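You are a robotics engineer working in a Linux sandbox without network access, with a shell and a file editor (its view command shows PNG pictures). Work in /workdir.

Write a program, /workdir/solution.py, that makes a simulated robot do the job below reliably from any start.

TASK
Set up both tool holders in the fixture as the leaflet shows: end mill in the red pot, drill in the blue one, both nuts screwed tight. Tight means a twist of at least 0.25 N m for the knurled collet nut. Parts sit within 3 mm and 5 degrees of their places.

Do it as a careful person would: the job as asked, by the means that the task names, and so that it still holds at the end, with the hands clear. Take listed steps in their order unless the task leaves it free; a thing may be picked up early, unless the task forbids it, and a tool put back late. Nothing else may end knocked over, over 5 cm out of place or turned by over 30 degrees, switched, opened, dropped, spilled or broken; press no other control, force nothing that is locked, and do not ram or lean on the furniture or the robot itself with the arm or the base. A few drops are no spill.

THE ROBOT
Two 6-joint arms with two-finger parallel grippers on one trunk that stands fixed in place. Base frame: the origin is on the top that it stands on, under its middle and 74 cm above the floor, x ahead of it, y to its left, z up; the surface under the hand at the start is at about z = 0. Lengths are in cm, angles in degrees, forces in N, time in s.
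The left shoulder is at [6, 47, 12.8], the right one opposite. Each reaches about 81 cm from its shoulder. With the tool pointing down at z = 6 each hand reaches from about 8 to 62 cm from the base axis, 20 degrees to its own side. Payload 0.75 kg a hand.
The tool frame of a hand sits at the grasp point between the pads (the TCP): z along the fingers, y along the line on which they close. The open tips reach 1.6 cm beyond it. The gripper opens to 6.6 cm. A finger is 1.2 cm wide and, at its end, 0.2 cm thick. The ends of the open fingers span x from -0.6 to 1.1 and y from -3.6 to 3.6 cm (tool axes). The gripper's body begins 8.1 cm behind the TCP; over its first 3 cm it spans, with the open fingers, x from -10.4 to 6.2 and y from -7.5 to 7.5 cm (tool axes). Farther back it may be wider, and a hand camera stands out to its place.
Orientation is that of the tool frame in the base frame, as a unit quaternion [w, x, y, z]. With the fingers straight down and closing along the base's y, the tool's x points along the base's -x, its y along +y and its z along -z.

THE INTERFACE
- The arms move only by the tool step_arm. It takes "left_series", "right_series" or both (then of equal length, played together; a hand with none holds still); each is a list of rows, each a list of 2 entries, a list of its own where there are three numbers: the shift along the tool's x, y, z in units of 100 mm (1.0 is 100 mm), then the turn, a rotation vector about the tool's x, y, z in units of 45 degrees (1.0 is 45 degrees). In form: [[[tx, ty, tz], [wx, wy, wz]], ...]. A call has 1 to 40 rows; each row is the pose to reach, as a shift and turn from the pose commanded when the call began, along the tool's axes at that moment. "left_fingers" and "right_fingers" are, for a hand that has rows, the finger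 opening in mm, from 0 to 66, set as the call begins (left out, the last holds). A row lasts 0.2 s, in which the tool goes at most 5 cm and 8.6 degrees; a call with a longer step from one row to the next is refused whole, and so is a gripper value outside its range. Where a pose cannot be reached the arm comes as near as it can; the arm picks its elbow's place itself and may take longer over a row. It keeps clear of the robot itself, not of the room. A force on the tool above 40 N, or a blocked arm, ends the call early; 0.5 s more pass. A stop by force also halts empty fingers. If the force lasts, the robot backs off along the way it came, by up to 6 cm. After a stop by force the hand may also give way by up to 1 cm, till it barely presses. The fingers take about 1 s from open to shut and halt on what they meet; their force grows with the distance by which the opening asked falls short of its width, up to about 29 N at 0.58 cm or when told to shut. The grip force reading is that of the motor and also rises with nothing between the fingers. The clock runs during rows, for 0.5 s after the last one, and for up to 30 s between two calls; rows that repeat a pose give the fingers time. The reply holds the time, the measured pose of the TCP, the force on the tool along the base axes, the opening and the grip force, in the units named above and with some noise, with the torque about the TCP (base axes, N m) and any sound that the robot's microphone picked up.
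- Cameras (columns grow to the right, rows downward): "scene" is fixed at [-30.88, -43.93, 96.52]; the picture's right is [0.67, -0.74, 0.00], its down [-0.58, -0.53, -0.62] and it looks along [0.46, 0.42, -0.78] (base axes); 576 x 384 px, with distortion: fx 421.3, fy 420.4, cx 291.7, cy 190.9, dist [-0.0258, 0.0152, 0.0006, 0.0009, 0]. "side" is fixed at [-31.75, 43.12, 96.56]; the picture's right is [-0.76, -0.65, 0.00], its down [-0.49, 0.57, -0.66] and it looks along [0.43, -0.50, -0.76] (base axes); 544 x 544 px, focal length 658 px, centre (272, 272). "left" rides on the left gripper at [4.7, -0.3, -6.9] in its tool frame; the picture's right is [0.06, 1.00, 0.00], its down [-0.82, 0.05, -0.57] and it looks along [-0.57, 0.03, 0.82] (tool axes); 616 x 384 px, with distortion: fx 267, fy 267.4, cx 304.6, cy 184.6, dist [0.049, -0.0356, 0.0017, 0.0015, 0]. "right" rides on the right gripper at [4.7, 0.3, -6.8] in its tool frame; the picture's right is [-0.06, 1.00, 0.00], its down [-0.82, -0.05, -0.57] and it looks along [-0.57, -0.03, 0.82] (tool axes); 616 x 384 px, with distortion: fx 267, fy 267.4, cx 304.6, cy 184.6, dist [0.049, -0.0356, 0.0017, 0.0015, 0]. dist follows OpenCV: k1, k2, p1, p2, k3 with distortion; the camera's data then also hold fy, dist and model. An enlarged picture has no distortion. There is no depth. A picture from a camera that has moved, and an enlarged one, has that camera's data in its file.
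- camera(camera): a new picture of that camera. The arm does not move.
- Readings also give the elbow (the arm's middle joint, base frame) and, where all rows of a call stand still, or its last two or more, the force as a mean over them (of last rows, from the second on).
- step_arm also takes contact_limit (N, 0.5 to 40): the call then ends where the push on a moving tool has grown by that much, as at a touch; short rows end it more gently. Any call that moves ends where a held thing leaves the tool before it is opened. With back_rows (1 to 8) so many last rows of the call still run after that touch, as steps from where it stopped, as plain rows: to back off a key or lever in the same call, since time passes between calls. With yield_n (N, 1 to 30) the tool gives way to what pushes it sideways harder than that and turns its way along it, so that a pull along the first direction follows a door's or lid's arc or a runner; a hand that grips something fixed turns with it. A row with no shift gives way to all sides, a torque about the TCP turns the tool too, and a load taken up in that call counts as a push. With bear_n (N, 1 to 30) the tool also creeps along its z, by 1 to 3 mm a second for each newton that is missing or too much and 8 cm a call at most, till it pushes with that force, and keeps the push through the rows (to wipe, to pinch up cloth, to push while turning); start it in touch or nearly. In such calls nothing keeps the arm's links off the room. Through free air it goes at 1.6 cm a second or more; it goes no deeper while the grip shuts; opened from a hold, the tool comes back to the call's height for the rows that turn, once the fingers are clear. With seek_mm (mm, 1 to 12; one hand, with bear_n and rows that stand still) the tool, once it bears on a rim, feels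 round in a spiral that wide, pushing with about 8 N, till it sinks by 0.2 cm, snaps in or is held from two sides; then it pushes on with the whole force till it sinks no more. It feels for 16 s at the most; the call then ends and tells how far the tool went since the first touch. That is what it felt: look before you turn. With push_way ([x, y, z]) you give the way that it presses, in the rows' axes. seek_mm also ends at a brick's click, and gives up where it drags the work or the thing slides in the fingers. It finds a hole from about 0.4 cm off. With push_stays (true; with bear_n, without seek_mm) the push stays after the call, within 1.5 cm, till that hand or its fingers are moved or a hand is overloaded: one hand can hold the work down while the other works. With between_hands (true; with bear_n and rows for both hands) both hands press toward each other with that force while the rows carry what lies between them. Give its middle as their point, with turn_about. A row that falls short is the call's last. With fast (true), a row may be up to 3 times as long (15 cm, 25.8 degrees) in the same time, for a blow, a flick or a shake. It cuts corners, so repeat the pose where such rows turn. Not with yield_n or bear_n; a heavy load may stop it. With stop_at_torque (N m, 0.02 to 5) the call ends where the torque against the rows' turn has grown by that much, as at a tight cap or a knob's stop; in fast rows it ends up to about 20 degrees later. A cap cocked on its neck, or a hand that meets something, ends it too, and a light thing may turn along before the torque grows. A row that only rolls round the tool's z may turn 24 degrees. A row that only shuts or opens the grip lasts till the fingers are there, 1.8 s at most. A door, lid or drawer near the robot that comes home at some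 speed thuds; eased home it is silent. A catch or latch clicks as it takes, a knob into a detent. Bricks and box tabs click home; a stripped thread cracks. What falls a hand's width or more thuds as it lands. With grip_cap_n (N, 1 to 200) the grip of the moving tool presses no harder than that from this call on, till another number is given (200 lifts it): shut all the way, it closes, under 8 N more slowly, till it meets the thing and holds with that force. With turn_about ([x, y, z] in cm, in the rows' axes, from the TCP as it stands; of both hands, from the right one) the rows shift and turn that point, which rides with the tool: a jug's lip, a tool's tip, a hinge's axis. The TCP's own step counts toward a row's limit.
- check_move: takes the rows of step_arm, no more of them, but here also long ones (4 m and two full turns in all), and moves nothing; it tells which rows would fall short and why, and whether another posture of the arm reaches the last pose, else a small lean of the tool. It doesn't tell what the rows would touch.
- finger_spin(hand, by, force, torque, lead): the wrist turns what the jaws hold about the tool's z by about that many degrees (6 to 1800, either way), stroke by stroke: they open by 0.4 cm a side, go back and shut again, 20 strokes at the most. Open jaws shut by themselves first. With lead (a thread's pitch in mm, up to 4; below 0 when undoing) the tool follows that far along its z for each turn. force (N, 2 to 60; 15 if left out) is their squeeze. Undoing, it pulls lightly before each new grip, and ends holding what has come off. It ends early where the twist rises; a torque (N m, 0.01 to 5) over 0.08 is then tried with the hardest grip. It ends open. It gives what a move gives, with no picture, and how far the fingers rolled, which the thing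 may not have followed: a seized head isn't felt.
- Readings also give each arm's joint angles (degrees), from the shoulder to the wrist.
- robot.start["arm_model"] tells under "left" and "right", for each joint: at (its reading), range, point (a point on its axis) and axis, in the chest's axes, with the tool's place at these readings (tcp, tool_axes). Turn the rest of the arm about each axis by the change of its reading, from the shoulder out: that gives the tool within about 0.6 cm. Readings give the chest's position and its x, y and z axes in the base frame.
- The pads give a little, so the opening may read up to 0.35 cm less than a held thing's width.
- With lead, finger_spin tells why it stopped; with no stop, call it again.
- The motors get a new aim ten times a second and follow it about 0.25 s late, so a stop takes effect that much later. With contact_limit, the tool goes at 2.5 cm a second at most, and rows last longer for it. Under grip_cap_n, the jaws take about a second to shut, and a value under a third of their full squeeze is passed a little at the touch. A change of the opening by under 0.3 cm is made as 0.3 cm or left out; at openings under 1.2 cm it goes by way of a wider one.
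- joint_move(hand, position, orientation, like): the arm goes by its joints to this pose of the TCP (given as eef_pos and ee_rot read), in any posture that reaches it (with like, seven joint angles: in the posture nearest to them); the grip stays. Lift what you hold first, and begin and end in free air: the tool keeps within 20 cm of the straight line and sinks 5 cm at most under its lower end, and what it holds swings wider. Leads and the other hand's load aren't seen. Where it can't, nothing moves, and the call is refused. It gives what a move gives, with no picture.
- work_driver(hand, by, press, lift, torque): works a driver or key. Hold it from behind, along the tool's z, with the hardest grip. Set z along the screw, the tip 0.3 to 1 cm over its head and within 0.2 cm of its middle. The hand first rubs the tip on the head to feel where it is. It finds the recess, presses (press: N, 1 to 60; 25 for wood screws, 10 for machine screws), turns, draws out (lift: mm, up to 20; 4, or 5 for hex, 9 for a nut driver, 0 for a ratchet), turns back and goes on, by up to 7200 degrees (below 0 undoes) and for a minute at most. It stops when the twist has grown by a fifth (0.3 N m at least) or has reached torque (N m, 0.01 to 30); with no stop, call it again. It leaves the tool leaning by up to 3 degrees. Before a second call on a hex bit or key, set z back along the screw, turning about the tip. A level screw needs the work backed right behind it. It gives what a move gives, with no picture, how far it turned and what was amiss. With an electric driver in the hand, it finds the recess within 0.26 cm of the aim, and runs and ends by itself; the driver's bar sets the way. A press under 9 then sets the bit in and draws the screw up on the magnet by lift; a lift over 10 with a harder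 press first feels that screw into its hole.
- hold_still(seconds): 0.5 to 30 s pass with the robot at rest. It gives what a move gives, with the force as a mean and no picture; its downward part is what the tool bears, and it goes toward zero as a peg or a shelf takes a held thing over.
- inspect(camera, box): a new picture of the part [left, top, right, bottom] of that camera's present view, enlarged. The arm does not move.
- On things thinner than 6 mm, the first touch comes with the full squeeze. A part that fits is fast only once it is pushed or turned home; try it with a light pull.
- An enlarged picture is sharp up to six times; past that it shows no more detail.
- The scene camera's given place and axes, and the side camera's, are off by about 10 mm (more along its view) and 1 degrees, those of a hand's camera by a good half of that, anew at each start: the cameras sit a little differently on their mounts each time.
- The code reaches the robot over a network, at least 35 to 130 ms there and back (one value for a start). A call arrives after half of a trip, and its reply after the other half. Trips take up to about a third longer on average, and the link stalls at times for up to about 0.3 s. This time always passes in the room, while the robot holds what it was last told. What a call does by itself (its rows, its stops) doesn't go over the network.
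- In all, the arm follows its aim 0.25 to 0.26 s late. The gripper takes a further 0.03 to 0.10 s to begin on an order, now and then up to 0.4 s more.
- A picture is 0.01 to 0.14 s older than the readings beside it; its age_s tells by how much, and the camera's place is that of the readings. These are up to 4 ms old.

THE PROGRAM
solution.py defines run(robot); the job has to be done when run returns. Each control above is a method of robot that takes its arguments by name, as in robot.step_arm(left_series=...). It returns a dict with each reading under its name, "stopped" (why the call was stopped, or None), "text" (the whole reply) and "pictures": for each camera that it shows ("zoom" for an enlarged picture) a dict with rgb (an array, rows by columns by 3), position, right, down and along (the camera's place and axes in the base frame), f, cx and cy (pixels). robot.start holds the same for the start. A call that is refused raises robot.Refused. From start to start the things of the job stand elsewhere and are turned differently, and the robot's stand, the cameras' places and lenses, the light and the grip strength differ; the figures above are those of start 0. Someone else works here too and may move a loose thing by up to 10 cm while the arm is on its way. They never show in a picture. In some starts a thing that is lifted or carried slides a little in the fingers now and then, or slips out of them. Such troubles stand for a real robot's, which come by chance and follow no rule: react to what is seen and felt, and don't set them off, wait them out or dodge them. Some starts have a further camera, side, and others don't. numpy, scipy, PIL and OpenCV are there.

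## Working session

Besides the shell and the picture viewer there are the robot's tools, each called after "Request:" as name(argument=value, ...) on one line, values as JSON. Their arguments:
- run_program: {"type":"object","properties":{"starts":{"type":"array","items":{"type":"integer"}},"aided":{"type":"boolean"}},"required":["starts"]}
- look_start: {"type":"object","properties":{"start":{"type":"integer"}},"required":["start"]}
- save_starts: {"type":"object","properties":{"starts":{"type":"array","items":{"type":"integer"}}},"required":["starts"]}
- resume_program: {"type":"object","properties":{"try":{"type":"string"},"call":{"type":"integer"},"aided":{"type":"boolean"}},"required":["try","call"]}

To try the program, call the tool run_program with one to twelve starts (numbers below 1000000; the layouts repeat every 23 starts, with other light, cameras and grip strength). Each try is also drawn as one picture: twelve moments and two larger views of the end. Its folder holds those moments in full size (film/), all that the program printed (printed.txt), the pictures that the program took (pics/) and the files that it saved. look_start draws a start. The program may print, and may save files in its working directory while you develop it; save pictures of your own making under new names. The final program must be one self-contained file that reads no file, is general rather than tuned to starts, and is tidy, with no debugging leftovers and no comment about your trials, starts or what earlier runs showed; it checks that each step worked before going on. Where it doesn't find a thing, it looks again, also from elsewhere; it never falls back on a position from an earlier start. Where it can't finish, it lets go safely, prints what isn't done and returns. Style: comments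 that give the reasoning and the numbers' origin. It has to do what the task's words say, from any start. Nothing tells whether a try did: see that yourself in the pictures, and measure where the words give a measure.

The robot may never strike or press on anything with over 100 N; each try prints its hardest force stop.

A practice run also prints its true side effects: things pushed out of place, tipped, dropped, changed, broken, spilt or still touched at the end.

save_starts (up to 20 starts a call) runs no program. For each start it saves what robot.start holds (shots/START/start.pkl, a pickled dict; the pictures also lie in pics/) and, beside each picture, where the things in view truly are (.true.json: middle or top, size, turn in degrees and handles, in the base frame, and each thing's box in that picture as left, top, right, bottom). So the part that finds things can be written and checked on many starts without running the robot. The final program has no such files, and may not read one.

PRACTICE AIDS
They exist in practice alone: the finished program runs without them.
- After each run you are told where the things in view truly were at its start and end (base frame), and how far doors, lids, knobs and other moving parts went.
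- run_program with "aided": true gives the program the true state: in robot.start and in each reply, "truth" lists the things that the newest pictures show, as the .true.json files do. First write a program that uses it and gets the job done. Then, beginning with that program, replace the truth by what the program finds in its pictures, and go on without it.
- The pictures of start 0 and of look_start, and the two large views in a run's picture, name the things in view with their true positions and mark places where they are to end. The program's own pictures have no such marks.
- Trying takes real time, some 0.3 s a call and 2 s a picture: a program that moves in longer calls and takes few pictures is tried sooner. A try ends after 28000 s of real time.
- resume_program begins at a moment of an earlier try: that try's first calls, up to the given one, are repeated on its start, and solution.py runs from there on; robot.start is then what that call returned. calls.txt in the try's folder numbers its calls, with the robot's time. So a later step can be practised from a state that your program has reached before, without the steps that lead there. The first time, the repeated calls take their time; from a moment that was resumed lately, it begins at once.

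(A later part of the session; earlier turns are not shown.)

```bash
cd /workdir; cat src/60_hands.py
```

```text
# ---------------------------------------------------------------------------------------------
# Taking parts up, carrying them and putting them down.
# ---------------------------------------------------------------------------------------------

# A way to hold a part: the height on it, its width there, how far the fingertips go past that
# point, how much less it is liked than the best way, where across the pads it lies, and whether
# they close on its ends. The pads' middle is 0.35 cm beside the wrist's axis.
# A holder is held by its flange, at its centre of mass: elsewhere its weight turns it in the pads.
Hold = namedtuple('Hold', 'height width depth cost aside endwise', defaults=[0.35, False])
HOLDS, SPARE_HOLDS = {}, {}  # The spare ones only serve to move a part into the open.
for colour, shank in (('red', 1.2), ('blue', 0.8)):
    HOLDS[colour, 'holder'] = [Hold(8.2, 4.6, 1.0, 0), Hold(8.2, 4.6, 0.6, 1)]
    SPARE_HOLDS[colour, 'holder'] = [Hold(5.95, 2.95, 1.2, 3), Hold(6.1, 3.0, 0.7, 4), Hold(5.5, 2.8, 0.7, 5),
                                     Hold(10.3, 3.2, 0.8, 6), Hold(11.9, 3.2, 0.7, 9)]
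    HOLDS[colour, 'collet'] = [Hold(2.75, 2.53, 0.5, 0)]
    SPARE_HOLDS[colour, 'collet'] = [Hold(1.0, 2.4, 0.5, 3), Hold(1.7, 3.4, 0.4, 6, endwise=True)]
    HOLDS[colour, 'cutter'] = [Hold(3.5, shank, 0.8, 0), Hold(3.5, shank, 0.1, 1)]
    SPARE_HOLDS[colour, 'cutter'] = [Hold(height, shank, 0.15, 4) for height in (1.0, 5.5, 7.2)]
    HOLDS[colour, 'nut'] = [Hold(1.4, 4.12, 0.9, 0)]
    SPARE_HOLDS[colour, 'nut'] = [Hold(0.7, 4.12, 0.7, 3), Hold(1.2, 2.4, 0.2, 6, endwise=True)]
MASSES = {'holder': 0.45, 'collet': 0.05, 'cutter': 0.05, 'nut': 0.1}  # kg, from steel's density
HOVER = 7.0  # From this far off, the fingertips clear every part by 3 cm and the camera sees it.

# The way in, as heights of a part's foot over the table: clear of all that is in the pot, just
# over its own hole, well into that hole, and where it is let go; and how exactly it is lined up.
Way = namedtuple('Way', 'over near entered home tolerance')
WAYS_IN = {'holder': Way(11.2, 11.2, 7.0, 2.9, 0.25), 'collet': Way(16.2, 15.4, 13.4, 12.7, 0.1),
           'cutter': Way(17.8, 16.5, 14.7, 13.8, 0.07), 'nut': Way(21.0, 15.5, 14.5, 14.5, 0.05)}

Grasp = namedtuple('Grasp', 'arm hold grip opening')


def pad(hold):
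    """The point in the tool's frame where the pads meet the part."""
    return np.array([hold.aside, 0, 1.6 - hold.depth])


def grip_for(hold, slant, turn=0.0):
    """A part's pose in the tool's frame. At slant 0 the fingers come from its top end, at 90
    degrees from the side; turn is about its own axis."""
    return (pose(pad(hold)) @ spin(Y, slant - np.pi) @ spin(X, hold.endwise * np.pi / 2)
            @ spin(Z, turn) @ pose(-hold.height * Z))


class Hands(Bench):
    """grasp says how the part in the hand was taken, sits is its pose in the camera's frame and
    alike the pictures that this was read from. failures counts what has gone wrong with the
    present part, and misses how often since it was taken. done lists the parts that were seen
    to be in place, and tight the nuts that were felt to be so."""

    def __init__(self, robot):
        super().__init__(robot)
        self.grasp, self.sits, self.alike = None, None, []
        self.failures, self.misses, self.done, self.tight = 0, 0, [], []

    def over_pot(self, name, z):
        """The pose of a part on its pot's axis, with its lower end at the height z."""
        return self.things['fixture'].T @ pose((POT_X[name[0]], 0, z))

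    # -- planning -----------------------------------------------------------------------------

    def posture(self, arm, name, hold, grip, spare):
        """Joints that hold a part upright over its pot, from which it can go straight down into
        it or up by spare, with their cost. The part may face any way. None and inf for none."""
        top, bottom = WAYS_IN[name[1]].over, WAYS_IN[name[1]].home
        tools = self.over_pot(name, 0) @ spin(Z, np.arange(0, 360, 5) * DEG) @ inverse(grip)
        beyond, high, near, low = (arm.solve(pose(z * Z) @ tools)
                                   for z in (top + spare, top, bottom + 0.7, bottom))
        swing = np.abs(high - low).max(1)
        good = np.flatnonzero(np.isfinite(beyond + near).all(1) & (swing < 40 * DEG))
        if not len(good):
            return None, np.inf
        gaps = arm.clearance(near[good], self.obstacles(name), hold.width + 1.0)
        # Bent wrists and elbows are the more exact, and roll joints should not be near their ends.
        cost = (0.5 * np.abs(high[good][:, [3, 5]]).sum(1) + 2 * swing[good] - 2 * np.minimum(gaps, 1.5)
                - 2 * np.minimum(high[good][:, [2, 4]], 1).sum(1) + np.where(gaps < 0.5, np.inf, 7))
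        return (high[good[cost.argmin()]], cost.min()) if np.isfinite(cost.min()) else (None, np.inf)

    def grasps(self, arm, name, T, holds, slants):
        """The clear ways to pinch a part at T, best first. slants gives each slant's cost."""
        part, others = Thing(KINDS[name].solid, T), self.obstacles(name)
        turn, slant = grid(np.arange(0, 360, 6) * DEG, list(slants)).T
        options = []
        for hold in holds:
            grips = grip_for(hold, slant, turn)
            tools = T @ inverse(grips)
            # Steep fingers are safest, and those that close level lift nothing as they shut.
            cost = (hold.cost + np.tile(list(slants.values()), 60) + np.abs(arm.solve(tools)[:, 5]) / 3
                    + angle_between(tools[:, :3, 2], -Z) / (25 * DEG) + np.abs(tools[:, 2, 1]) * 4)
            for spare, extra in ((2.0, 0), (1.2, 0.6), (0.6, 1.5)):
                options += [(cost[k] + extra, min(hold.width + spare, WIDE_OPEN), hold, grips[k])
                            for k in np.flatnonzero((tools[:, 2, 2] < -0.5) & np.isfinite(cost))]
        options.sort(key=lambda option: option[0])
        for first in range(0, len(options), 600):
            batch, found = options[first:first + 600], []
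            for opening, hold in {option[1:3] for option in batch}:
                costs, grips = map(np.array, zip(*[(o[0], o[3]) for o in batch if o[1:3] == (opening, hold)]))
                low, near, high = (arm.solve(T @ inverse(grips) @ pose(-back * Z))
                                   for back in (0, 0.8, HOVER))
                room = arm.clearance(near, others, opening)
                clear = (room > 0.2) & (np.abs(high - low).max(1) < 40 * DEG)
                for qs, things, gape, least in ((low, [], opening, min(0.12 * hold.width, 0.4)),
                                                (low, others, opening, 0.1), (high, others, opening, 1.2),
                                                (low, [part], hold.width + 0.3, 0.1)):
                    if clear.any():
                        clear[clear] = arm.clearance(qs[clear], things, gape) > least
                costs += 4 * np.maximum(1 - room, 0)
                found += [(costs[k], Grasp(arm, hold, grips[k], opening)) for k in np.flatnonzero(clear)]
            yield from (grasp for _, grasp in sorted(found, key=lambda item: item[0])[:20])

    def lift_path(self, grasp, name, T):
        """Joint waypoints that raise a part from T till it is 1.5 cm clear of everything, or None.
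        Near the wall lamp or the ends of its reach, the arm may have to tilt the hand as it rises
        or draw it back; but what is deep in a hole has to come straight up."""
        arm, others, tool = grasp.arm, self.obstacles(name), T @ inverse(grasp.grip)
        point = place(tool, pad(grasp.hold))
        sideways = np.cross(Z, unit(point - arm.shoulder[:3, 3]))
        for tilt, way in ((0, Z), (15, Z), (-15, Z), (0, unit(Z - tool[:3, 2]))):
            rises = np.outer(np.arange(16), way)
            skin = place(pose(rises) @ T, KINDS[name].solid.skin)
            gaps = np.min([thing.gap(skin).min(1) for thing in others], 0)
            rises = rises[1:max(4, 1 + np.argmax(np.r_[gaps[:-1] > 1.5, True]))]
            turns = spin(sideways, tilt * DEG * np.linspace(0, 1, len(rises)))
            qs = arm.solve(pose(rises) @ about(point, turns) @ tool)
            if np.isfinite(qs).all() and np.abs(np.diff(qs, axis=0)).max() < 12 * DEG:
                clear = arm.clearance(qs, others, grasp.hold.width) > np.minimum(0.1 * rises[:, 2], 1)
                if clear.all() and (way is Z or gaps.min() > -0.4):
                    return qs
            if gaps[1] < -0.4:
                break
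        return None

    def choose(self, name, direct):
        """The best grasp of the nearer arm that has one, or None.

        The part keeps its slant in the hand, so with direct the hand must be able to take on that
        slant at the pot."""
        # After a failure, chance has a say, so that the same grasp is not tried over and over.
        T, holds = self.things[name].T, [hold._replace(cost=hold.cost + self.failures * RNG.random())
                                         for hold in HOLDS[name] + ([] if direct else SPARE_HOLDS[name])]
        for arm in sorted((self.left, self.right), key=lambda arm: -arm.sign * T[1, 3]):
            slants = {}
            for slant in np.arange(-70, 71, 10) * DEG if direct else np.arange(-170, 181, 10) * DEG:
                # Along a holder, a finger could sink into one of its slots.
                if name[1] != 'holder' or abs(wrap(slant, np.pi)) > 35 * DEG:
                    # A part that is taken from its lower end cannot be turned over in the same go.
                    cost = self.slant_cost(arm, name, slant) if direct else 8 * (abs(slant) > 145 * DEG)
                    slants[slant] = cost + self.failures * RNG.random()
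            for grasp in self.grasps(arm, name, T, holds, slants):
                if self.lift_path(grasp, name, T) is not None:
                    return grasp
        return None

    def slant_cost(self, arm, name, slant):
        """How awkward a slant is at the pot. Near -33 degrees the camera sees a part end on."""
        hold = HOLDS[name][0]
        # The part may slide in the grip, so 1.5 cm of reach is kept in hand.
        cost = self.posture(arm, name, hold, grip_for(hold, slant), 1.5)[1] / 2 + abs(slant) / (25 * DEG)
        return cost + 3 * max(0, 1 - abs(slant + 33 * DEG) / (30 * DEG)) + (slant > 0 and name[1] == 'holder')

    # -- taking up ----------------------------------------------------------------------------

    def confirm(self, view, name):
        """Sharpen a part's pose from a near view. False if it is no longer there."""
        thing, others = self.things[name], self.known(name)
        view.expect([TABLE] + others)
        upright = thing.T[2, 2] > 0.9999
        spread = np.diag([0.25, 0.25] + ([0.03, 0.002, 0.002, 0.2] if upright else [0.08, 0.03, 0.03, 0.04]))
        guess, score = polish(thing.solid, thing.T @ turns_of(thing.solid), [view], spread)
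        fit = Fit(thing.solid, guess, [view], others, spread)
        there = fit.support > 0.4 and score > 0.2 and np.linalg.norm(fit.T[:3, 3] - thing.T[:3, 3]) < 1.0
        if there:
            thing.T = fit.T
        return there

    def take(self, grasp, name):
        """Go to just above a part, look once more, go down, shut the fingers and lift."""
        arm, hold, thing = self.use(grasp.arm), grasp.hold, self.things[name]
        self.grasp, before, tool = grasp, thing.T, thing.T @ inverse(grasp.grip)
        self.travel(arm, arm.solve(tool @ pose(-HOVER * Z)), opening=grasp.opening)
        self.views.clear()
        if not self.confirm(self.look(arm), name):
            raise Stuck(f'the {describe(name)} is no longer where it was')
        self.views.clear()
        # The hand follows the part's axis, but not its turn about that axis, which does not matter.
        tool = pose(thing.T[:3, 3]) @ aligning(before[:3, 2], thing.T[:3, 2]) @ pose(-before[:3, 3]) @ tool
        near = tool @ pose(-(HOVER - 1) * Z)
        self.move(arm, np.vstack([arm.line(near), arm.line(tool @ pose(-0.2 * Z), near)]), 7, free=False)
        if arm.settle(pad(hold), place(tool, pad(hold)), 0.15) > 0.3:
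            raise Stuck(f'the fingers did not get down to the {describe(name)}')
        self.grip(grasp, name)
        path = self.lift_path(self.grasp, name, arm.tool @ self.held[name])
        self.move(arm, self.lift_path(grasp, name, before) if path is None else path, 8, free=False)
        self.measure(arm, name)

    def grip(self, grasp, name):
        """Shut the fingers on the part between them."""
        arm, hold, thing = grasp.arm, grasp.hold, self.things[name]
        arm.fingers(0)
        # The pads give by up to 0.35 cm, and across its slots a flange is 0.3 cm narrower.
        if not max(hold.width - 0.75, 0.3) < arm.opening < max(hold.width, 2 * thing.solid.high[1]) + 0.25:
            raise Stuck(f'the fingers missed the {describe(name)}')
        # The pads centre the part and square it to themselves.
        grip = inverse(arm.tool) @ thing.T
        square = unit(grip[:3, 2] * (Y if hold.endwise else X + Z))
        grip = about(pad(hold), aligning(grip[:3, 2], square)) @ grip
        grip[1, 3] -= place(grip, hold.height * Z)[1]
        self.held[name], self.grasp, self.alike, self.misses = grip, grasp._replace(grip=grip), [], 0
        arm.carry(MASSES[name[1]])

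    # -- in the hand --------------------------------------------------------------------------

    def measure(self, arm, name):
        """See how the part sits in the fingers. One picture can mislead, as steel mirrors what is
        round it; so the first two that show the part alike are read together, and that reading
        stands till a picture shows that it has shifted."""
        if arm.opening < 0.5 * self.grasp.hold.width:
            self.let_go(arm)
            raise Stuck(f'the {describe(name)} slipped out of the fingers')
        view, thing = self.look(arm), self.things[name]
        thing.T = view.tool @ self.held[name]
        view.expect([TABLE] + self.known(name))
        if not (self.alike and view.repeats(self.alike[-1], thing)):
            self.alike, self.grasp = [], self.grasp._replace(grip=self.held[name])
        if len(self.alike) < 2:
            self.alike.append(view)
            self.sits = inverse(view.T) @ self.pose_in_hand(name, [one.as_if(view) for one in self.alike])
        thing.T, self.held[name] = view.T @ self.sits, arm.mount @ self.sits
        return view

    def pose_in_hand(self, name, views):
        """A part can only slide and swing between the pads, and mostly does neither; so the
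        farther a pose is from the one before, the better it has to fit."""
        solid, others, tool = KINDS[name].solid, self.known(name), views[-1].tool
        grip, hinge = self.grasp.grip, pad(self.grasp.hold)
        height = place(inverse(grip), hinge)[2]
        slides = np.linspace(-2.5, 2.5, 51)
        slides = slides[np.abs(height - slides - solid.middle[2]) < solid.middle[2] + 0.3]
        swings = np.arange(-90, 91, 3) * DEG
        across, along, swing = grid(np.linspace(-0.4, 0.4, 5), np.r_[0, slides], swings).T
        shifts = pose(np.outer(along, Z) + np.outer(across, np.cross(grip[1, :3], Z)))
        poses = tool @ about(hinge, spin(Y, swing)) @ grip @ shifts
        doubt = across ** 2 * (2.5 if name[1] == 'cutter' else 1) + 0.05 * np.abs(along) + 0.2 * np.abs(swing)
        scores, guesses = 2 * rate(solid, poses, views, 6) / len(views) - doubt, [(tool @ grip, -0.1)]
        for _ in range(4):
            k = scores.argmax()
            guesses.append((poses[k], doubt[k]))
            scores[(np.abs(swing - swing[k]) < 4 * DEG) & (np.abs(along - along[k]) < 0.15)] = -np.inf
        play = np.array([0.1, 0.03, 0.1, 0.005, 1.5 * DEG, 0.005])
        fits = [Fit(solid, T, views, others, freedom(solid, T, tool @ pose(hinge), play), (4, 3, 2, 2))
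                for T, _ in guesses]
        return likeliest(solid, fits, views, [doubt for _, doubt in guesses]).T

    def let_go(self, arm):
        """Open a little first, so that a round part comes to rest between the fingers."""
        self.held.clear()
        self.views.clear()
        arm.fingers(arm.opening + 0.35)
        arm.fingers(min(self.grasp.hold.width + 1.0, WIDE_OPEN))
        arm.carry(0.0)

    def line_up(self, arm, name, z, tolerance, aside=(0, 0, 0)):
        """By sight, bring the held part upright over its pot, its foot no lower than z."""
        for _ in range(4):
            # Part and fingers may hide the fixture; one look from aside then has to do. A holder,
            # with 1 cm of play, does not need even that.
            if not self.measure(arm, name).anchored and name[1] != 'holder' and not self.misses:
                raise Unanchored('the fixture is not to be seen where it was')
            T = self.things[name].T
            foot = self.over_pot(name, max(z, T[2, 3]))[:3, 3] + aside
            if np.linalg.norm(T[:3, 3] - foot) < 0.5 and angle_between(T[:3, 2], Z) < 1.5 * DEG:
                break
            path = arm.line(pose(foot) @ aligning(T[:3, 2], Z) @ pose(-T[:3, 3]) @ arm.tool)
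            if np.isfinite(path).all():
                self.move(arm, path, 5, free=False)
        if arm.settle(self.held[name][:3, 3], foot, tolerance, 0.05) > 2 * tolerance + 0.05:
            raise Stuck(f'the {describe(name)} cannot be lined up')

    def lower(self, arm, by, speed=5):
        """Go straight down (up, for less than 0). Returns how far short of that the hand stops."""
        goal = pose(-by * Z) @ arm.tool
        self.move(arm, arm.line(goal), speed, free=False)
        return arm.tool[2, 3] - goal[2, 3]

    def withdraw(self, arm):
        """Back off along the fingers, or more steeply if that keeps the arm farther from things."""
        options = []
        for rise in (0, 0.5, 1.5, 10):
            path = arm.line(pose(HOVER * unit(rise * Z - arm.tool[:3, 2])) @ arm.tool)
            reached = np.isfinite(path[:, 0])
            if reached.any():
                crowding = (np.maximum(1.5 - arm.gaps(path[reached], self.known()), 0) ** 2).mean(1).sum()
                options.append((crowding + 0.1 * len(options) - reached.mean(), path[reached]))
        if options:
            self.move(arm, min(options, key=lambda option: option[0])[1], 10, free=False)

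    def put_down(self, arm, name):
        """Set the held part on a free piece of table, if possible where it is easily taken up again.

        A collet or a nut stands there if it is in line with the hand; all else is laid down."""
        solid, grip, others = KINDS[name].solid, self.held[name], self.obstacles()
        slant = np.pi / 2 if self.grasp.hold.endwise else np.arctan2(-grip[0, 2], -grip[2, 2])
        # Tilted by over 40 degrees, the hand's body would touch the table.
        squat = name[1] in ('collet', 'nut')
        if squat and not 42 * DEG < abs(slant) < 145 * DEG:
            level, regrip = spin(Y, np.pi - wrap(slant, np.pi)) @ grip, grip
        else:
            # A long part lets the hand stay steeper, as it swings flat when its end touches down.
            tilt = (40 if squat else 25) * DEG
            swung = np.copysign(np.clip(abs(slant), np.pi / 2 - tilt, np.pi / 2 + tilt), slant)
            grip = about(pad(self.grasp.hold), spin(Y, swung - slant)) @ grip
            level = spin(Y, np.pi - swung + np.copysign(np.pi / 2, swung)) @ grip
            regrip = grip_for(HOLDS[name][-1], -60 * DEG, -heading(level[2, :3]))
        level[:3, 3] -= place(level, solid.middle)
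        level[2, 3] += sunk(solid, level)
        spots = some(TABLE_TOP[(np.abs(TABLE_TOP - (20, 20 * arm.sign)) < (24, 22)).all(1)], 2500)
        poses = pose(np.insert(spots, 2, 0, axis=1)) @ spin(Z, RNG.uniform(0, 2 * np.pi, len(spots))) @ level
        axis = place(poses, np.outer(np.linspace(0, solid.high[2], 5), Z))
        room = np.min([thing.gap(axis).min(1) for thing in others], 0) - solid.high[1]
        for grips in ([grip, regrip], [grip]):
            tools = poses[:, None] @ inverse(np.array(grips))
            # Raised by 3 cm or more, the hand should have that much room all round.
            stops = [pose(HOVER * Z) @ tools, tools @ pose(-HOVER * Z), pose(3 * Z) @ tools, tools]
            qs = arm.solve(np.stack(stops, 1))
            cost = effort(arm.q, qs[:, 0, 0]) - np.minimum(room, 6)
            for k in np.argsort(cost):
                if room[k] > 2 and np.isfinite(qs[k]).all() and (
                        arm.clearance(qs[k, :3].reshape(-1, 6), others, WIDE_OPEN) > 2.5).all():
                    self.travel(arm, qs[k, 0, 0], 15)
                    self.measure(arm, name)
                    return self.set_down(arm, name, poses[k])
        raise Stuck(f'there is no room to put the {describe(name)} down')

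    def set_down(self, arm, name, T):
        """Lower the held part till it lies as in T. If it has swung in the fingers, the end that
        touches the table first stays there while the hand goes on along an arc."""
        thing, point = self.things[name], place(arm.tool, pad(self.grasp.hold))
        skin = place(thing.T, thing.solid.skin)
        lowest = skin[skin[:, 2].argmin()]
        lever, height = point - lowest, place(T, self.grasp.hold.height * Z)[2]
        # Aiming 0.4 cm too low sets it down with some 4 N; dropped, it would roll away.
        heights = np.linspace(max(lever[2], height), height - 0.4, 6)
        run = np.sqrt(np.maximum(lever @ lever - heights ** 2, 0)) - np.linalg.norm(lever[:2])
        shifts = np.outer(np.maximum(run, 0), unit(lever * (1, 1, 0))) + np.outer(heights - point[2], Z)
        tools = pose(shifts) @ arm.tool
        self.move(arm, np.vstack([arm.line(tools[0]), arm.solve(tools)]), 6, free=False)
        thing.T = pose(shifts[-1] * (1, 1, 0)) @ T
        self.let_go(arm)
        self.withdraw(arm)

    def fetch(self, name):
        """Take a part so that it can be put in its place. If need be, it is first moved into the
        open, or the loose parts round it are moved away."""
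        for _ in range(6):
            grasp = self.choose(name, True)
            if grasp is not None:
                return self.take(grasp, name)
            apart = {other: np.linalg.norm(thing.middle - self.things[name].middle)
                     for other, thing in self.things.items() if other in HOLDS and other not in self.done}
            for other in sorted(apart, key=apart.get):
                grasp = self.choose(other, False) if apart[other] < 11 else None
                if grasp is not None:
                    break
            else:
                break
            self.take(grasp, other)
            self.put_down(grasp.arm, other)
            self.find(other)
        raise Stuck(f'the fingers cannot get at the {describe(name)}')
```

```bash
cd /workdir; cat src/50_bench.py
```

```text
# ---------------------------------------------------------------------------------------------
# The bench: what is known of it, getting about over it, and finding things on it.
# ---------------------------------------------------------------------------------------------

class Stuck(Exception):
    """A step could not be done this time."""


class Unseen(Stuck):
    """There is no place to take a picture from."""


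class Unanchored(Stuck):
    """A picture that should show the fixture does not."""


class Lost(Stuck):
    """A thing was looked for all over the bench in vain."""


def area(xs, ys, step):
    return grid(np.arange(*xs, step), np.arange(*ys, step))


# How far a guess may be off (shift, turn): for what stands flat, and for what may lean or lie.
FLAT = np.diag([1, 1, 0.02, 0.002, 0.002, 0.12])
LOOSE = np.diag([0.6, 0.6, 0.5, 0.15, 0.15, 0.15])
SMALL = np.diag([0.4, 0.4, 0.2, 0.05, 0.05, 0.15])

# To find a thing: its solid, the paint that tells it from others, its rests (on the table, on the
# board, in the board's holes or in the stand), the spots to try first, and how coarse these are.
Kind = namedtuple('Kind', 'solid mark rests home spread')
LEFT_SIDE, RIGHT_SIDE = area((-10, 42), (-2, 44), 1.0), area((-2, 36), (-42, -8), 0.5)
TABLE_TOP = area((-21, 57), (-64, 57), 0.5)
KINDS = {
    'leaflet': Kind(LEAFLET, 'paper', resting(LEAFLET, [13.3], yaws=36), area((32, 54), (-28, 16), 2), FLAT),
    'board': Kind(BOARD, 'cream', resting(BOARD, [1.18], yaws=24)[:12], area((0, 36), (-42, -8), 1.5), FLAT),
    'stand': Kind(STAND, 'cream', resting(STAND, [4.41], yaws=24)[:12], area((-4, 38), (0, 38), 1.5), FLAT),
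}
for colour, coat in (('blue', 'gold'), ('red', 'violet')):
    collet, cutter = COLLETS[colour], CUTTERS[colour]
    KINDS[colour, 'holder'] = Kind(HOLDER, None, np.concatenate(
        [resting(HOLDER, [6.45, 8], [0, 180]), resting(HOLDER, [2.2], [78, 95], 24),
         resting(HOLDER, [3.2], [65, 90, 115], 24)]), LEFT_SIDE, LOOSE)
    KINDS[colour, 'collet'] = Kind(collet, colour, np.concatenate(
        [resting(collet, [1.7, 2.5, 3.8], [0, 180]),
         resting(collet, [1.15, 3.25], [83], 12)]), RIGHT_SIDE, SMALL)
    KINDS[colour, 'cutter'] = Kind(cutter, coat, np.concatenate(
        [resting(cutter, [4.9], [0, 180]), resting(cutter, [0.5, 2.6], [90], 24),
         resting(cutter, [1.6], [65, 115], 24)]), RIGHT_SIDE, SMALL)
    KINDS[colour, 'nut'] = Kind(NUT, 'black', np.concatenate(
        [resting(NUT, [1.2, 3.3]), resting(NUT, [2.1, 4.1], [90], 8)]), RIGHT_SIDE, SMALL)

# Until it is found, the leaflet may be anywhere at the back. Parts may be moved at any time, so
# the hands travel above a standing holder's height on the left and a cutter's on the right.
UNSEEN_LEAFLET = Thing(Solid([block('other', (28, 58), (-42, 28), (0, 27.5))]))
LITTER = [Thing(Solid([block('other', (-14, 42), ys, (-20, top))]))
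          for ys, top in (((-4, 44), 13.5), ((-44, 0), 9))]


def tool_attitude(arm, point, tilt=0.0, lean=0.0, roll=0.0):
    """The tool pointing down over a point, tilted outward, leant sideways and rolled."""
    bearing = heading(point - arm.shoulder[:3, 3])
    return spin(Z, bearing) @ spin(Y, np.pi - tilt) @ spin(X, lean) @ spin(Z, roll)


def effort(a, b):
    """Roughly the seconds that a move from the joints a to b takes."""
    return (np.abs(b - a) * (3.0, 3.0, 2.5, 1.6, 1.6, 1.6)).max(-1)


def duration(path):
    return effort(path[:-1], path[1:]).sum()


def join_trees(trees, clear):
    """Grow two lists of paths, each from one end of a move, toward random postures till they meet."""
    ends = np.array([tree[0][0] for tree in trees])
    low = np.maximum(ends.min(0) - np.array([20, 25, 40, 40, 40, 60]) * DEG, LOWEST)
    high = np.minimum(ends.max(0) + np.array([20, 25, 40, 40, 40, 60]) * DEG, HIGHEST)
    low[4] = max(low[4], 15 * DEG)

    def nearest(tree, q):
        return tree[effort(np.array([path[-1] for path in tree]), q).argmin()]

    for turn in range(600):
        target = RNG.uniform(low, high)
        branch = nearest(trees[turn % 2], target)
        q = branch[-1] + (target - branch[-1]) * min(1, 0.7 / effort(branch[-1], target))
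        if clear(branch[-1], q):
            trees[turn % 2].append(branch + [q])
            a, b = (nearest(tree, q) for tree in trees)
            if clear(a[-1], b[-1]):
                return np.array(a + b[::-1])
    return None


def shortened(path, clear):
    """The path with random corners cut."""
    for _ in range(30):
        i, j = np.sort(RNG.integers(len(path) - 1, size=2))
        a, b = (path[k] + RNG.choice([0, 0.5, 1]) * (path[k + 1] - path[k]) for k in (i, j))
        cut = np.vstack([path[:i + 1], a, b, path[j + 1:]])
        if duration(cut) < duration(path) - 0.05 and clear(a, b):
            path = cut[np.r_[True, effort(cut[:-1], cut[1:]) > 1e-9]]
    return path


def at_rest(name, T):
    """A small part that is nearly upright is exactly so, on the table, in the board or on it."""
    if name[1] not in BOARD_PLACES or T[2, 2] < np.cos(12 * DEG):
        return T
    middle, floors = place(T, KINDS[name].solid.middle), np.array([0, 0.8, 2.08])
    floor = floors[np.abs(floors - T[2, 3]).argmin()]
    return pose((middle[0], middle[1], floor)) if abs(floor - T[2, 3]) < 0.5 else T


class Bench:
    """things are the places of all that is found, views the pictures that still hold good,
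    and held is the name of what is in a hand, with its pose in the tool's frame."""

    def __init__(self, robot):
        self.left, self.right = Arm(robot, 'left'), Arm(robot, 'right')
        self.things, self.views, self.held, self.active = {}, [], {}, self.left

    def known(self, *but):
        return [thing for name, thing in self.things.items() if name not in but] + ROOM

    def obstacles(self, *but):
        return self.known(*but, *self.held) + ([] if 'leaflet' in self.things else [UNSEEN_LEAFLET])

    def cargo(self):
        """Small balls all over what is held, in the tool's frame."""
        for name, grip in self.held.items():
            return balls(place(grip, KINDS[name].solid.skin), 0.3)
        return None

    # -- getting about ------------------------------------------------------------------------

    def route(self, arm, goal, margin=2.0):
        """Joint waypoints to the goal that keep the margin, or None.

        The margin allows for the sag and lag of a moving arm. Over an end that is itself nearer
        to something, the path need only not come nearer still."""
        ends = np.array([arm.q, goal])
        tools = arm.tool_at(ends, arm.load)
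        rules = [(things, cargo, slope, arm.clearance(ends, things, carried=cargo) - 0.3)
                 for things, cargo, slope in ((LITTER, None, 1.0), (self.obstacles(), self.cargo(), 0.15))]

        def clear(a, b):
            qs = np.linspace(a, b, 3 + int(effort(a, b) / 0.1))
            away = np.linalg.norm(arm.tool_at(qs, arm.load)[:, None, :2, 3] - tools[:, :2, 3], axis=2)
            return all((arm.clearance(qs[k::3], things, carried=cargo)
                        >= np.minimum(margin, (gaps + slope * away[k::3]).min(1))).all()
                       for k in range(3) for things, cargo, slope, gaps in rules)

        # Mostly it is enough to rise at the one end and come down at the other.
        trees = []
        for end, tool in zip(ends, tools):
            rises = arm.solve(pose(np.outer((3, 6, 10, 15, 20), Z)) @ tool)
            trees.append([[end]] + [[end, q] for q in rises if np.isfinite(q).all() and clear(end, q)])
        paths = [np.array(a + b[::-1]) for a, b in product(*trees)]
        for path, (a, b) in sorted(zip(paths, product(*trees)), key=lambda item: duration(item[0])):
            if clear(a[-1], b[-1]):
                return path[1:]
        path = join_trees(trees, clear)
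        return None if path is None else shortened(path, clear)[1:]

    def move(self, arm, path, speed, **options):
        if path is None or not np.isfinite(path).all():
            raise Stuck(f'no clear way for the {arm.side} arm')
        if not arm.follow(path, speed, **options):
            reason = arm.reply['stopped'] or 'out of reach'
            if "robot's body" in arm.reply['text']:
                self.shy_away(arm)
            raise Stuck(f'the {arm.side} arm was stopped ({reason})')

    def shy_away(self, arm):
        """The robot judges its distance from its own parts by the bare readings. Where it has
        refused to go on, the nearest part gets a wider berth. Small steps away from there are
        refused as well, so the hand makes one of 2.5 cm, to where it has the most room."""
        gaps = arm.gaps(arm.q[None], TRUNK)[2:, 0]
        if gaps.min() < 3:
            TRUNK[gaps.argmin()].berth += max(gaps.min(), 0) + 0.3
        steps = arm.solve(pose(np.multiply.outer(BEARINGS, (0.8, 1.6, 2.5)).swapaxes(1, 2)) @ arm.tool)
        steps = steps[np.isfinite(steps).all((1, 2))]
        if len(steps):
            room = arm.clearance(steps.reshape(-1, 6), self.obstacles(), carried=self.cargo())
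            best = steps[room.reshape(-1, 3).sum(1).argmax(), -1]
            arm.send(np.tile(arm.aim + best - arm.q, (2, 1)))

    def travel(self, arm, goal, speed=20.0, **options):
        path = self.route(arm, goal)
        self.move(arm, self.route(arm, goal, margin=1.0) if path is None else path, speed, **options)

    def park(self, arm):
        """High at the arm's own side, where it is in nobody's way."""
        goal = np.array([-5 * arm.sign, 0, 75, 0, 105, 0]) * DEG
        if effort(arm.q, goal) > 0.2:
            self.travel(arm, goal)

    def use(self, arm):
        """Only one arm is over the bench at a time."""
        self.park(self.left if arm is self.right else self.right)
        self.active = arm
        return arm

    def arm_for(self, point):
        """The arm on that point's side. The middle of the bench is as good for either."""
        return self.use(self.active if abs(point[1] + 3) < 11 else self.left if point[1] > 0 else self.right)

    # -- looking ------------------------------------------------------------------------------

    def sees(self, view, camera, points, but=()):
        """Which points a hand's camera at this pose would show, its fingers as in the view."""
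        seen = view.shows(place(inverse(camera), points))
        for thing in self.known(*but, *self.held):
            seen[seen] = ~thing.hides(camera[:3, 3], points[seen])
        return seen

    def look_at(self, arm, points, distance, earlier=(), but=(), slant=0.0):
        """Take a picture of the points, as near and as slanted as asked if there is room for that."""
        for scale, least in ((1, slant), (1.25, slant / 2), (1.6, 0)):
            for q in self.viewpoints(arm, points, distance * scale, earlier, but, least):
                path = self.route(arm, q)
                if path is not None:
                    self.move(arm, path, 20, opening=None if self.held else WIDE_OPEN)
                    return self.look(arm)
        raise Unseen(f'no place for the {arm.side} hand to look from')

    def viewpoints(self, arm, points, distance, earlier, but, slant):
        """The best few postures in which the camera shows the points, and from another side than
        in the earlier views. slant is the least angle of the line of sight from the vertical."""
        need, before = np.ones(len(points)), []
        for view in earlier:
            rays = points - view.eye
            seen = self.sees(view, view.T, points, but) & (np.linalg.norm(rays, axis=1) < 1.6 * distance)
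            need = need * np.where(seen, 0.45, 1)
            before.append((seen, rays))
        count = 800
        aims = points[RNG.choice(len(points), count, p=need / need.sum())]
        aims = (aims + np.average(points, 0, need)) / 2
        attitudes = RNG.uniform(-1, 1, (3, count)) * [[50], [35], [140]] * DEG
        cameras = tool_attitude(arm, aims, *attitudes) @ arm.mount
        # The upper middle of the picture, 15 degrees off the camera's axis, is clear of the fingers.
        sight = rotate(cameras, [(0, -0.26, 0.97)])[:, 0]
        cameras[:, :3, 3] = aims - sight * distance * RNG.uniform(0.9, 1.35, (count, 1))
        qs = arm.solve(cameras @ inverse(arm.mount))
        slants = angle_between(sight, -Z)
        good = np.flatnonzero(np.isfinite(qs[:, 0]) & (slants >= slant) & (slants < 60 * DEG))
        if len(good):
            room = arm.clearance(qs[good], self.obstacles() + LITTER, WIDE_OPEN, self.cargo())
            good = good[room > 2.0][:80]
        merit = np.zeros(len(good))
        for i, k in enumerate(good):
            rays = points - cameras[k, :3, 3]
            worth = need * self.sees(arm.first_view, cameras[k], points, but)
            worth *= np.minimum(1, 1.2 * distance / np.linalg.norm(rays, axis=1)) ** 2
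            for seen, old in before:
                worth *= np.where(seen, np.minimum(1, 0.2 + angle_between(rays, old) / (35 * DEG)), 1)
            merit[i] = worth.sum() / (6 + effort(arm.q, qs[k]))
        return qs[good[np.argsort(-merit)[:min(3, (merit > 0).sum())]]]

    def look_over(self, arm, name, earlier=(), slant=0.0):
        """Take a close picture of a thing whose place is known."""
        thing = self.things[name]
        axis = np.outer(np.linspace(0, thing.solid.high[2], 30), Z)
        points = place(thing.T, np.vstack([some(thing.solid.creases[:, :3], 100), axis]))
        points = points[np.min([other.gap(points) for other in self.known(name)], 0) > 0.1]
        return self.look_at(arm, some(points, 40), 18 + thing.solid.radius, earlier, [name], slant)

    def look(self, arm):
        """Take a picture; where it shows the fixture, that sharpens the arm's calibration."""
        view = arm.look()
        for name, grip in self.held.items():
            self.things[name].T = view.tool @ grip
        fit = self.sight_fixture(view)
        view.anchored = fit is not None
        if view.anchored:
            flat = pose(place(fit.T, 6 * Z) * (1, 1, 0), heading(fit.T[:3, 0]) * Z)
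            fixture = self.things.setdefault('fixture', Thing(FIXTURE, flat))
            # The fixture stands loose. After eight sightings an arm is true to 2 mm from near by,
            # and to a degree more from afar. If the plate's ends are off by more, it has moved.
            off = np.linalg.norm(place(flat - fixture.T, np.outer((-10, 10), X)), axis=1).max()
            far = max(np.linalg.norm(view.eye - fixture.middle) - 18, 0)
            if len(arm.sightings) >= 4 and off > max(0.35, 2.35 - len(arm.sightings) / 4) + 0.025 * far:
                self.shift_fixture(flat)
            arm.add_sighting(view, fit)
            # Once other things are placed by it, the fixture's place is no longer open to change.
            free = len(self.things) == 1
            arms = [one for one in (self.left, self.right) if one.sightings] if free else [arm]
            calibrate(arms, fixture, free)
            view.place()
        self.views = self.views[-13:] + [view]
        return view

    def with_fixture_at(self, T):
        """The things as they would be if the fixture had gone to T with all that is in its pots."""
        things, before = dict(self.things), self.things['fixture'].T
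        for name, thing in self.things.items():
            over_pots = (np.abs(place(inverse(before), thing.middle)[:2]) < (7.6, 3.1)).all()
            if over_pots and name not in self.held:
                things[name] = Thing(thing.solid, T @ inverse(before) @ thing.T)
        return things

    def shift_fixture(self, T):
        """Move the fixture to T, and rewrite the sightings as if it had always been there."""
        change = inverse(self.things['fixture'].T) @ T
        for arm in (self.left, self.right):
            arm.sightings = [(q, load, seen @ change, spread) for q, load, seen, spread in arm.sightings]
        for name, thing in self.with_fixture_at(T).items():
            self.things[name].T = thing.T

    def sight_fixture(self, view):
        """The fixture's fit in a view, or None. It is sought where it was, near there, and all over."""
        def fit_at(T, *how):
            things = self.with_fixture_at(T) if self.things else {}
            others = [thing for name, thing in things.items() if name != 'fixture']
            return Fit(FIXTURE, T, [view], others + ROOM, *how)

        last, calibrated = self.things.get('fixture'), len(view.arm.sightings) >= 3
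        if calibrated:
            fit = fit_at(last.T, LOOSE / 3)
            if fit.count < 60 or fit.support > 0.62:
                return fit if fit.count >= 60 else None
            view.expect([TABLE] + self.known('fixture'))
            fit = fit_at(polish(FIXTURE, last.T[None], [view], FLAT / 2)[0], LOOSE / 3)
            if fit.count >= 80 and fit.support > 0.68:
                return fit
        # An uncalibrated hand may point 10 degrees off: 7 cm sideways and 3 cm in height at the table.
        view.expect([TABLE] + ROOM + [self.things[name] for name in self.held])
        rests = resting(FIXTURE, FIXTURE.middle[2] + np.array([0] if calibrated else [-3, 0, 3]), yaws=20)
        if last is not None:
            rests = rests[angle_between(rests[:, :3, 0], last.T[:3, 0]) < 45 * DEG]
        found = search(FIXTURE, rests, area((0, 34), (-26, 16), 1.5), [view], LOOSE * 1.5)
        fits = [fit_at(T, LOOSE * 2, (8, 6, 4, 3, 2, 2)) for T in found]
        fits = [fit for fit in fits if fit.count > 250 and fit.support > 0.62]
        # True fits score 1.3 to 1.8 in edges and colours together, chance fits under 1.1.
        scores = [fit.support + view.rate(FIXTURE, fit.T[None])[0] for fit in fits]
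        return fits[np.argmax(scores)] if max(scores, default=0) > 1.25 else None

    def look_at_fixture(self, arm, earlier):
        if 'fixture' in self.things:
            points = place(self.things['fixture'].T, some(FIXTURE.creases[:, :3], 50))
        else:
            points = np.insert(area((6, 28), (-16, 6), 4), 2, 4, axis=1)
        return self.look_at(arm, points, 32, earlier, ['fixture'], 15 * DEG)

    def get_bearings(self, arm):
        """Find the camera's mount and the fixture, and calibrate the arm on four sightings."""
        mounted, views = arm.find_mount(arm.first_view), []
        for _ in range(10):
            views.append(self.look_at_fixture(arm, views))
            if not mounted:
                arm.sightings.clear()
                mounted = arm.find_mount(views[-1])
            if len(arm.sightings) >= 4:
                return
        raise Stuck(f'the {arm.side} hand cannot make out its fingers and the fixture')

    # -- finding ------------------------------------------------------------------------------

    def candidates(self, name, views, last, spots):
        """Poses for a thing, the likeliest first: near its last one, at its places on the board,
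        caught on top of a pot or of what stands in it, and only then at any of the spots."""
        solid, _, rests, _, spread = KINDS[name]
        guesses = [] if last is None else [last.T]
        if name[1] in BOARD_PLACES and 'board' in self.things:
            guesses += list(self.things['board'].T @ pose(BOARD_PLACES[name[1]]))
        polished = [polish(solid, T[None], views, spread * 0.6) for T in guesses]
        if last is not None:
            perches = grid(list(POT_X.values()), (0,), (11 if solid is HOLDER else 16,)) - solid.middle
            polished += [anyhow(solid, T, views, 1.3) for T in self.things['fixture'].T @ pose(perches)]
        yield from (T for T, score in sorted(polished, key=lambda item: -item[1]) if score > 0)
        yield from search(solid, rests, spots, views, spread, 4)

    def spot(self, name, spots, last=None, doubted=()):
        """Search the views for a thing. Its pose and True if two near views from different sides
        show it; else the pose that is most worth a closer look, or None, and False."""
        solid, mark, _, _, spread = KINDS[name]
        views, others, hopes = self.views, self.known(name), [(0, None)]
        for view in views:
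            view.place()
            view.expect([TABLE] + others)
        for T in self.candidates(name, views, last, spots) if views else ():
            middle = place(T, solid.middle)
            if any(twin.solid is solid and np.linalg.norm(middle - twin.middle) < 2.5 for twin in others):
                continue
            scores, poses = map(np.array, zip(*[view.witness(solid, T) for view in views]))
            # The right part agrees by 0.4 or more in a near view, a wrong one by -0.4 or less.
            share = agreement(solid, poses, views, mark)
            # From beyond 35 cm a small part is only a dozen pixels wide.
            rays = np.array([view.eye for view in views]) - middle
            votes = np.flatnonzero((scores > 0.25) & (np.linalg.norm(rays, axis=1) < 32 + 2 * solid.radius))
            if share > 0.1 and angle_between(rays[votes, None], rays[votes]).max(initial=0) > 25 * DEG:
                near = [views[k] for k in votes[np.argsort(np.linalg.norm(rays[votes], axis=1))]]
                if not isinstance(name, str):
                    near = near[:4]
                    T = tumble(solid, T, near, others, spread)
                supports = [Fit(solid, view.witness(solid, T)[1], [view], others, spread / 2).support
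                            for view in near]
                # A holder that is fitted wrongly may still have half of its edges supported.
                if np.mean(supports) > (0.57 if solid is HOLDER else 0.45) and sunk(solid, T) < 0.9:
                    return at_rest(name, Fit(solid, T, near, others, spread / 2).T), True
            doubts = sum(np.linalg.norm(middle - point) < 1.5 for point in doubted)
            if share > -0.3 and scores.max() > 0.25 and doubts < 4:
                hopes.append(((scores.max() + share + 0.3) / (1 + doubts / 2), T))
        return max(hopes, key=lambda hope: hope[0])[1], False

    def find(self, name):
        """Look about till a thing is found: round where it last was, then on its own side of the
        bench, then all over. Where it seems to be gets a closer look, four at most for one place."""
        kind, last, doubted = KINDS[name], self.things.pop(name, None), []
        regions = [kind.home] * 6
        if last is not None:
            regions = [TABLE_TOP[np.linalg.norm(TABLE_TOP - last.middle[:2], axis=1) < 16]] * 3 + regions[3:]
        if not isinstance(name, str):
            left, front = TABLE_TOP[:, 1] > 0, TABLE_TOP[:, 0] > 15
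            for quarter in (left & front, left & ~front, ~left & ~front, ~left & front):
                regions += [TABLE_TOP[quarter]] * 3
        for region in regions:
            points = np.insert(some(region, 120), 2, 2, axis=1)
            for glance in range(4):
                T, sure = self.spot(name, region, last, doubted)
                if sure:
                    self.things[name] = Thing(kind.solid, T)
                    return
                if T is None or glance == 3:
                    break
                doubted.append(place(T, kind.solid.middle))
                self.glance(place(T, some(kind.solid.creases[:, :3], 120)), 18 + kind.solid.radius, 25 * DEG)
            self.glance(points, 32, 0)
        raise Lost(f'the {describe(name)} is not to be seen')

    def glance(self, points, distance, slant):
        """Look at the points from a new side, if a hand can get to see them at all."""
        with suppress(Unseen):
            self.look_at(self.arm_for(points.mean(0)), points, distance, self.views, slant=slant)


def describe(name):
    if isinstance(name, str):
        return name
    colour, part = name
    if part == 'cutter':
        return {'red': 'end mill', 'blue': 'drill'}[colour]
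    return f'{part} for the {colour} pot'
```

```bash
cd /workdir; cat dev/x_bite.py | head -70; ls runs 2>/dev/null | tail -12; ls -d */ | head -30; cat dev/lg.sh; cat dev/tw2.py
```

```text
_STATE.update(limit=1700, roll_truth=False)
def _assemble(s):
    colour = max(POT_X, key=lambda c: -s.over_pot((c,), 0)[1, 3])
    first, second = (colour, 'holder'), ([c for c in POT_X if c != colour][0], 'holder')
    if s.choose(first, True) is None: s.things[first], s.things[second] = s.things[second], s.things[first]
    s.install(first); name = (colour, 'nut'); s.install(name); arm = s.right
    room, tools = s.turning_plan(name, BY_KNURL, np.arange(0, 360, 15) * DEG, 130 * DEG)
    s.reach_round(name, BY_KNURL, tools[0]); start = arm.q[5]
    def series(label, steps):
        out = []
        for d in steps:
            t = arm.roll(d * DEG); out.append((round(t, 2), round(arm.q[5] / DEG, 2), round(arm.aim[5] / DEG, 2), arm.opening))
            if t > 0.6: break
        log('SERIES', label, out); return out
    arm.fingers(0)
    for _ in range(30):
        if arm.roll(1 * DEG) > 0.36: break
    series('hyst', [0.2] * 2 + [-0.15] * 14 + [0.15] * 14 + [-0.15] * 8)
    variants = [(a, h) for h in (0.0, 0.6) for a in (0, -0.25, 0.3, -0.45, 0.6)]
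    if arm.squeeze > 22: variants = variants[::-1]
    for aside, up in variants:
        arm.roll(start - arm.q[5], wait=3, opening=s.grasp.opening)
        goal = place(tools[0], pad(BY_KNURL) - aside * X) + up * Z
        arm.follow(arm.line(pose(goal - place(tools[0], pad(BY_KNURL))) @ tools[0]), 3, False)
        arm.settle(pad(BY_KNURL), goal, 0.06, 0.2)
        arm.fingers(0, 13)
        series(f'aside {aside} up {up} F {arm.squeeze} off {rotate(inverse(arm.tool), place(tools[0], pad(BY_KNURL)) - place(arm.tool, pad(BY_KNURL)))}', [1.5] * 36)
    arm.fingers(s.grasp.opening); s.withdraw(arm)
Job.assemble = _assemble
030_start35
030_start37
030_start38
030_start39
031_start23
031_start25
031_start29
031_start30
031_start32
031_start33
032_start29
032_start6
dev/
exp/
pics/
runs/
shots/
src/
start0/
v/
#!/bin/bash
# lg.sh RUN [pattern-to-drop]
grep -v -E "${2:-  go |\] look |\] spot }" /workdir/runs/$1/log.txt | sed -E 's/ c +[0-9]+\]/]/; s/  +/ /g; s/\[ /[/g; s/\(.red., .(\w+).\)/R\1/; s/\(.blue., .(\w+).\)/B\1/' | cut -c1-${3:-170}
import re,sys,glob,numpy as np
for f in sorted(glob.glob('/workdir/runs/02[5-9]*/log.txt')+glob.glob('/workdir/runs/03*/log.txt')):
    tw=[];w=[];o=[];sq=[]
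    for l in open(f):
        m=re.search(r'fingers \[0\] -> (\S+) (\S+)',l)
        if m and 2.2<float(m.group(1))<2.7: sq.append(float(m.group(2)))
        m=re.search(r'roll 1 twist (\S+) lag (\S+) .* w (\S+) (\S+)',l)
        if m: tw.append(float(m.group(1))); w.append(float(m.group(4)))
        elif tw and ' go ' not in l and 'roll' not in l:
            o.append('n %d F %.0f best %.2f'%(len(tw),w[0],np.convolve([0,0]+tw,np.ones(3)/3,'valid').max())); tw=[];w=[]
    print(f.split('/')[3],'collet squeeze',sq[:1],' | '.join(o))
```

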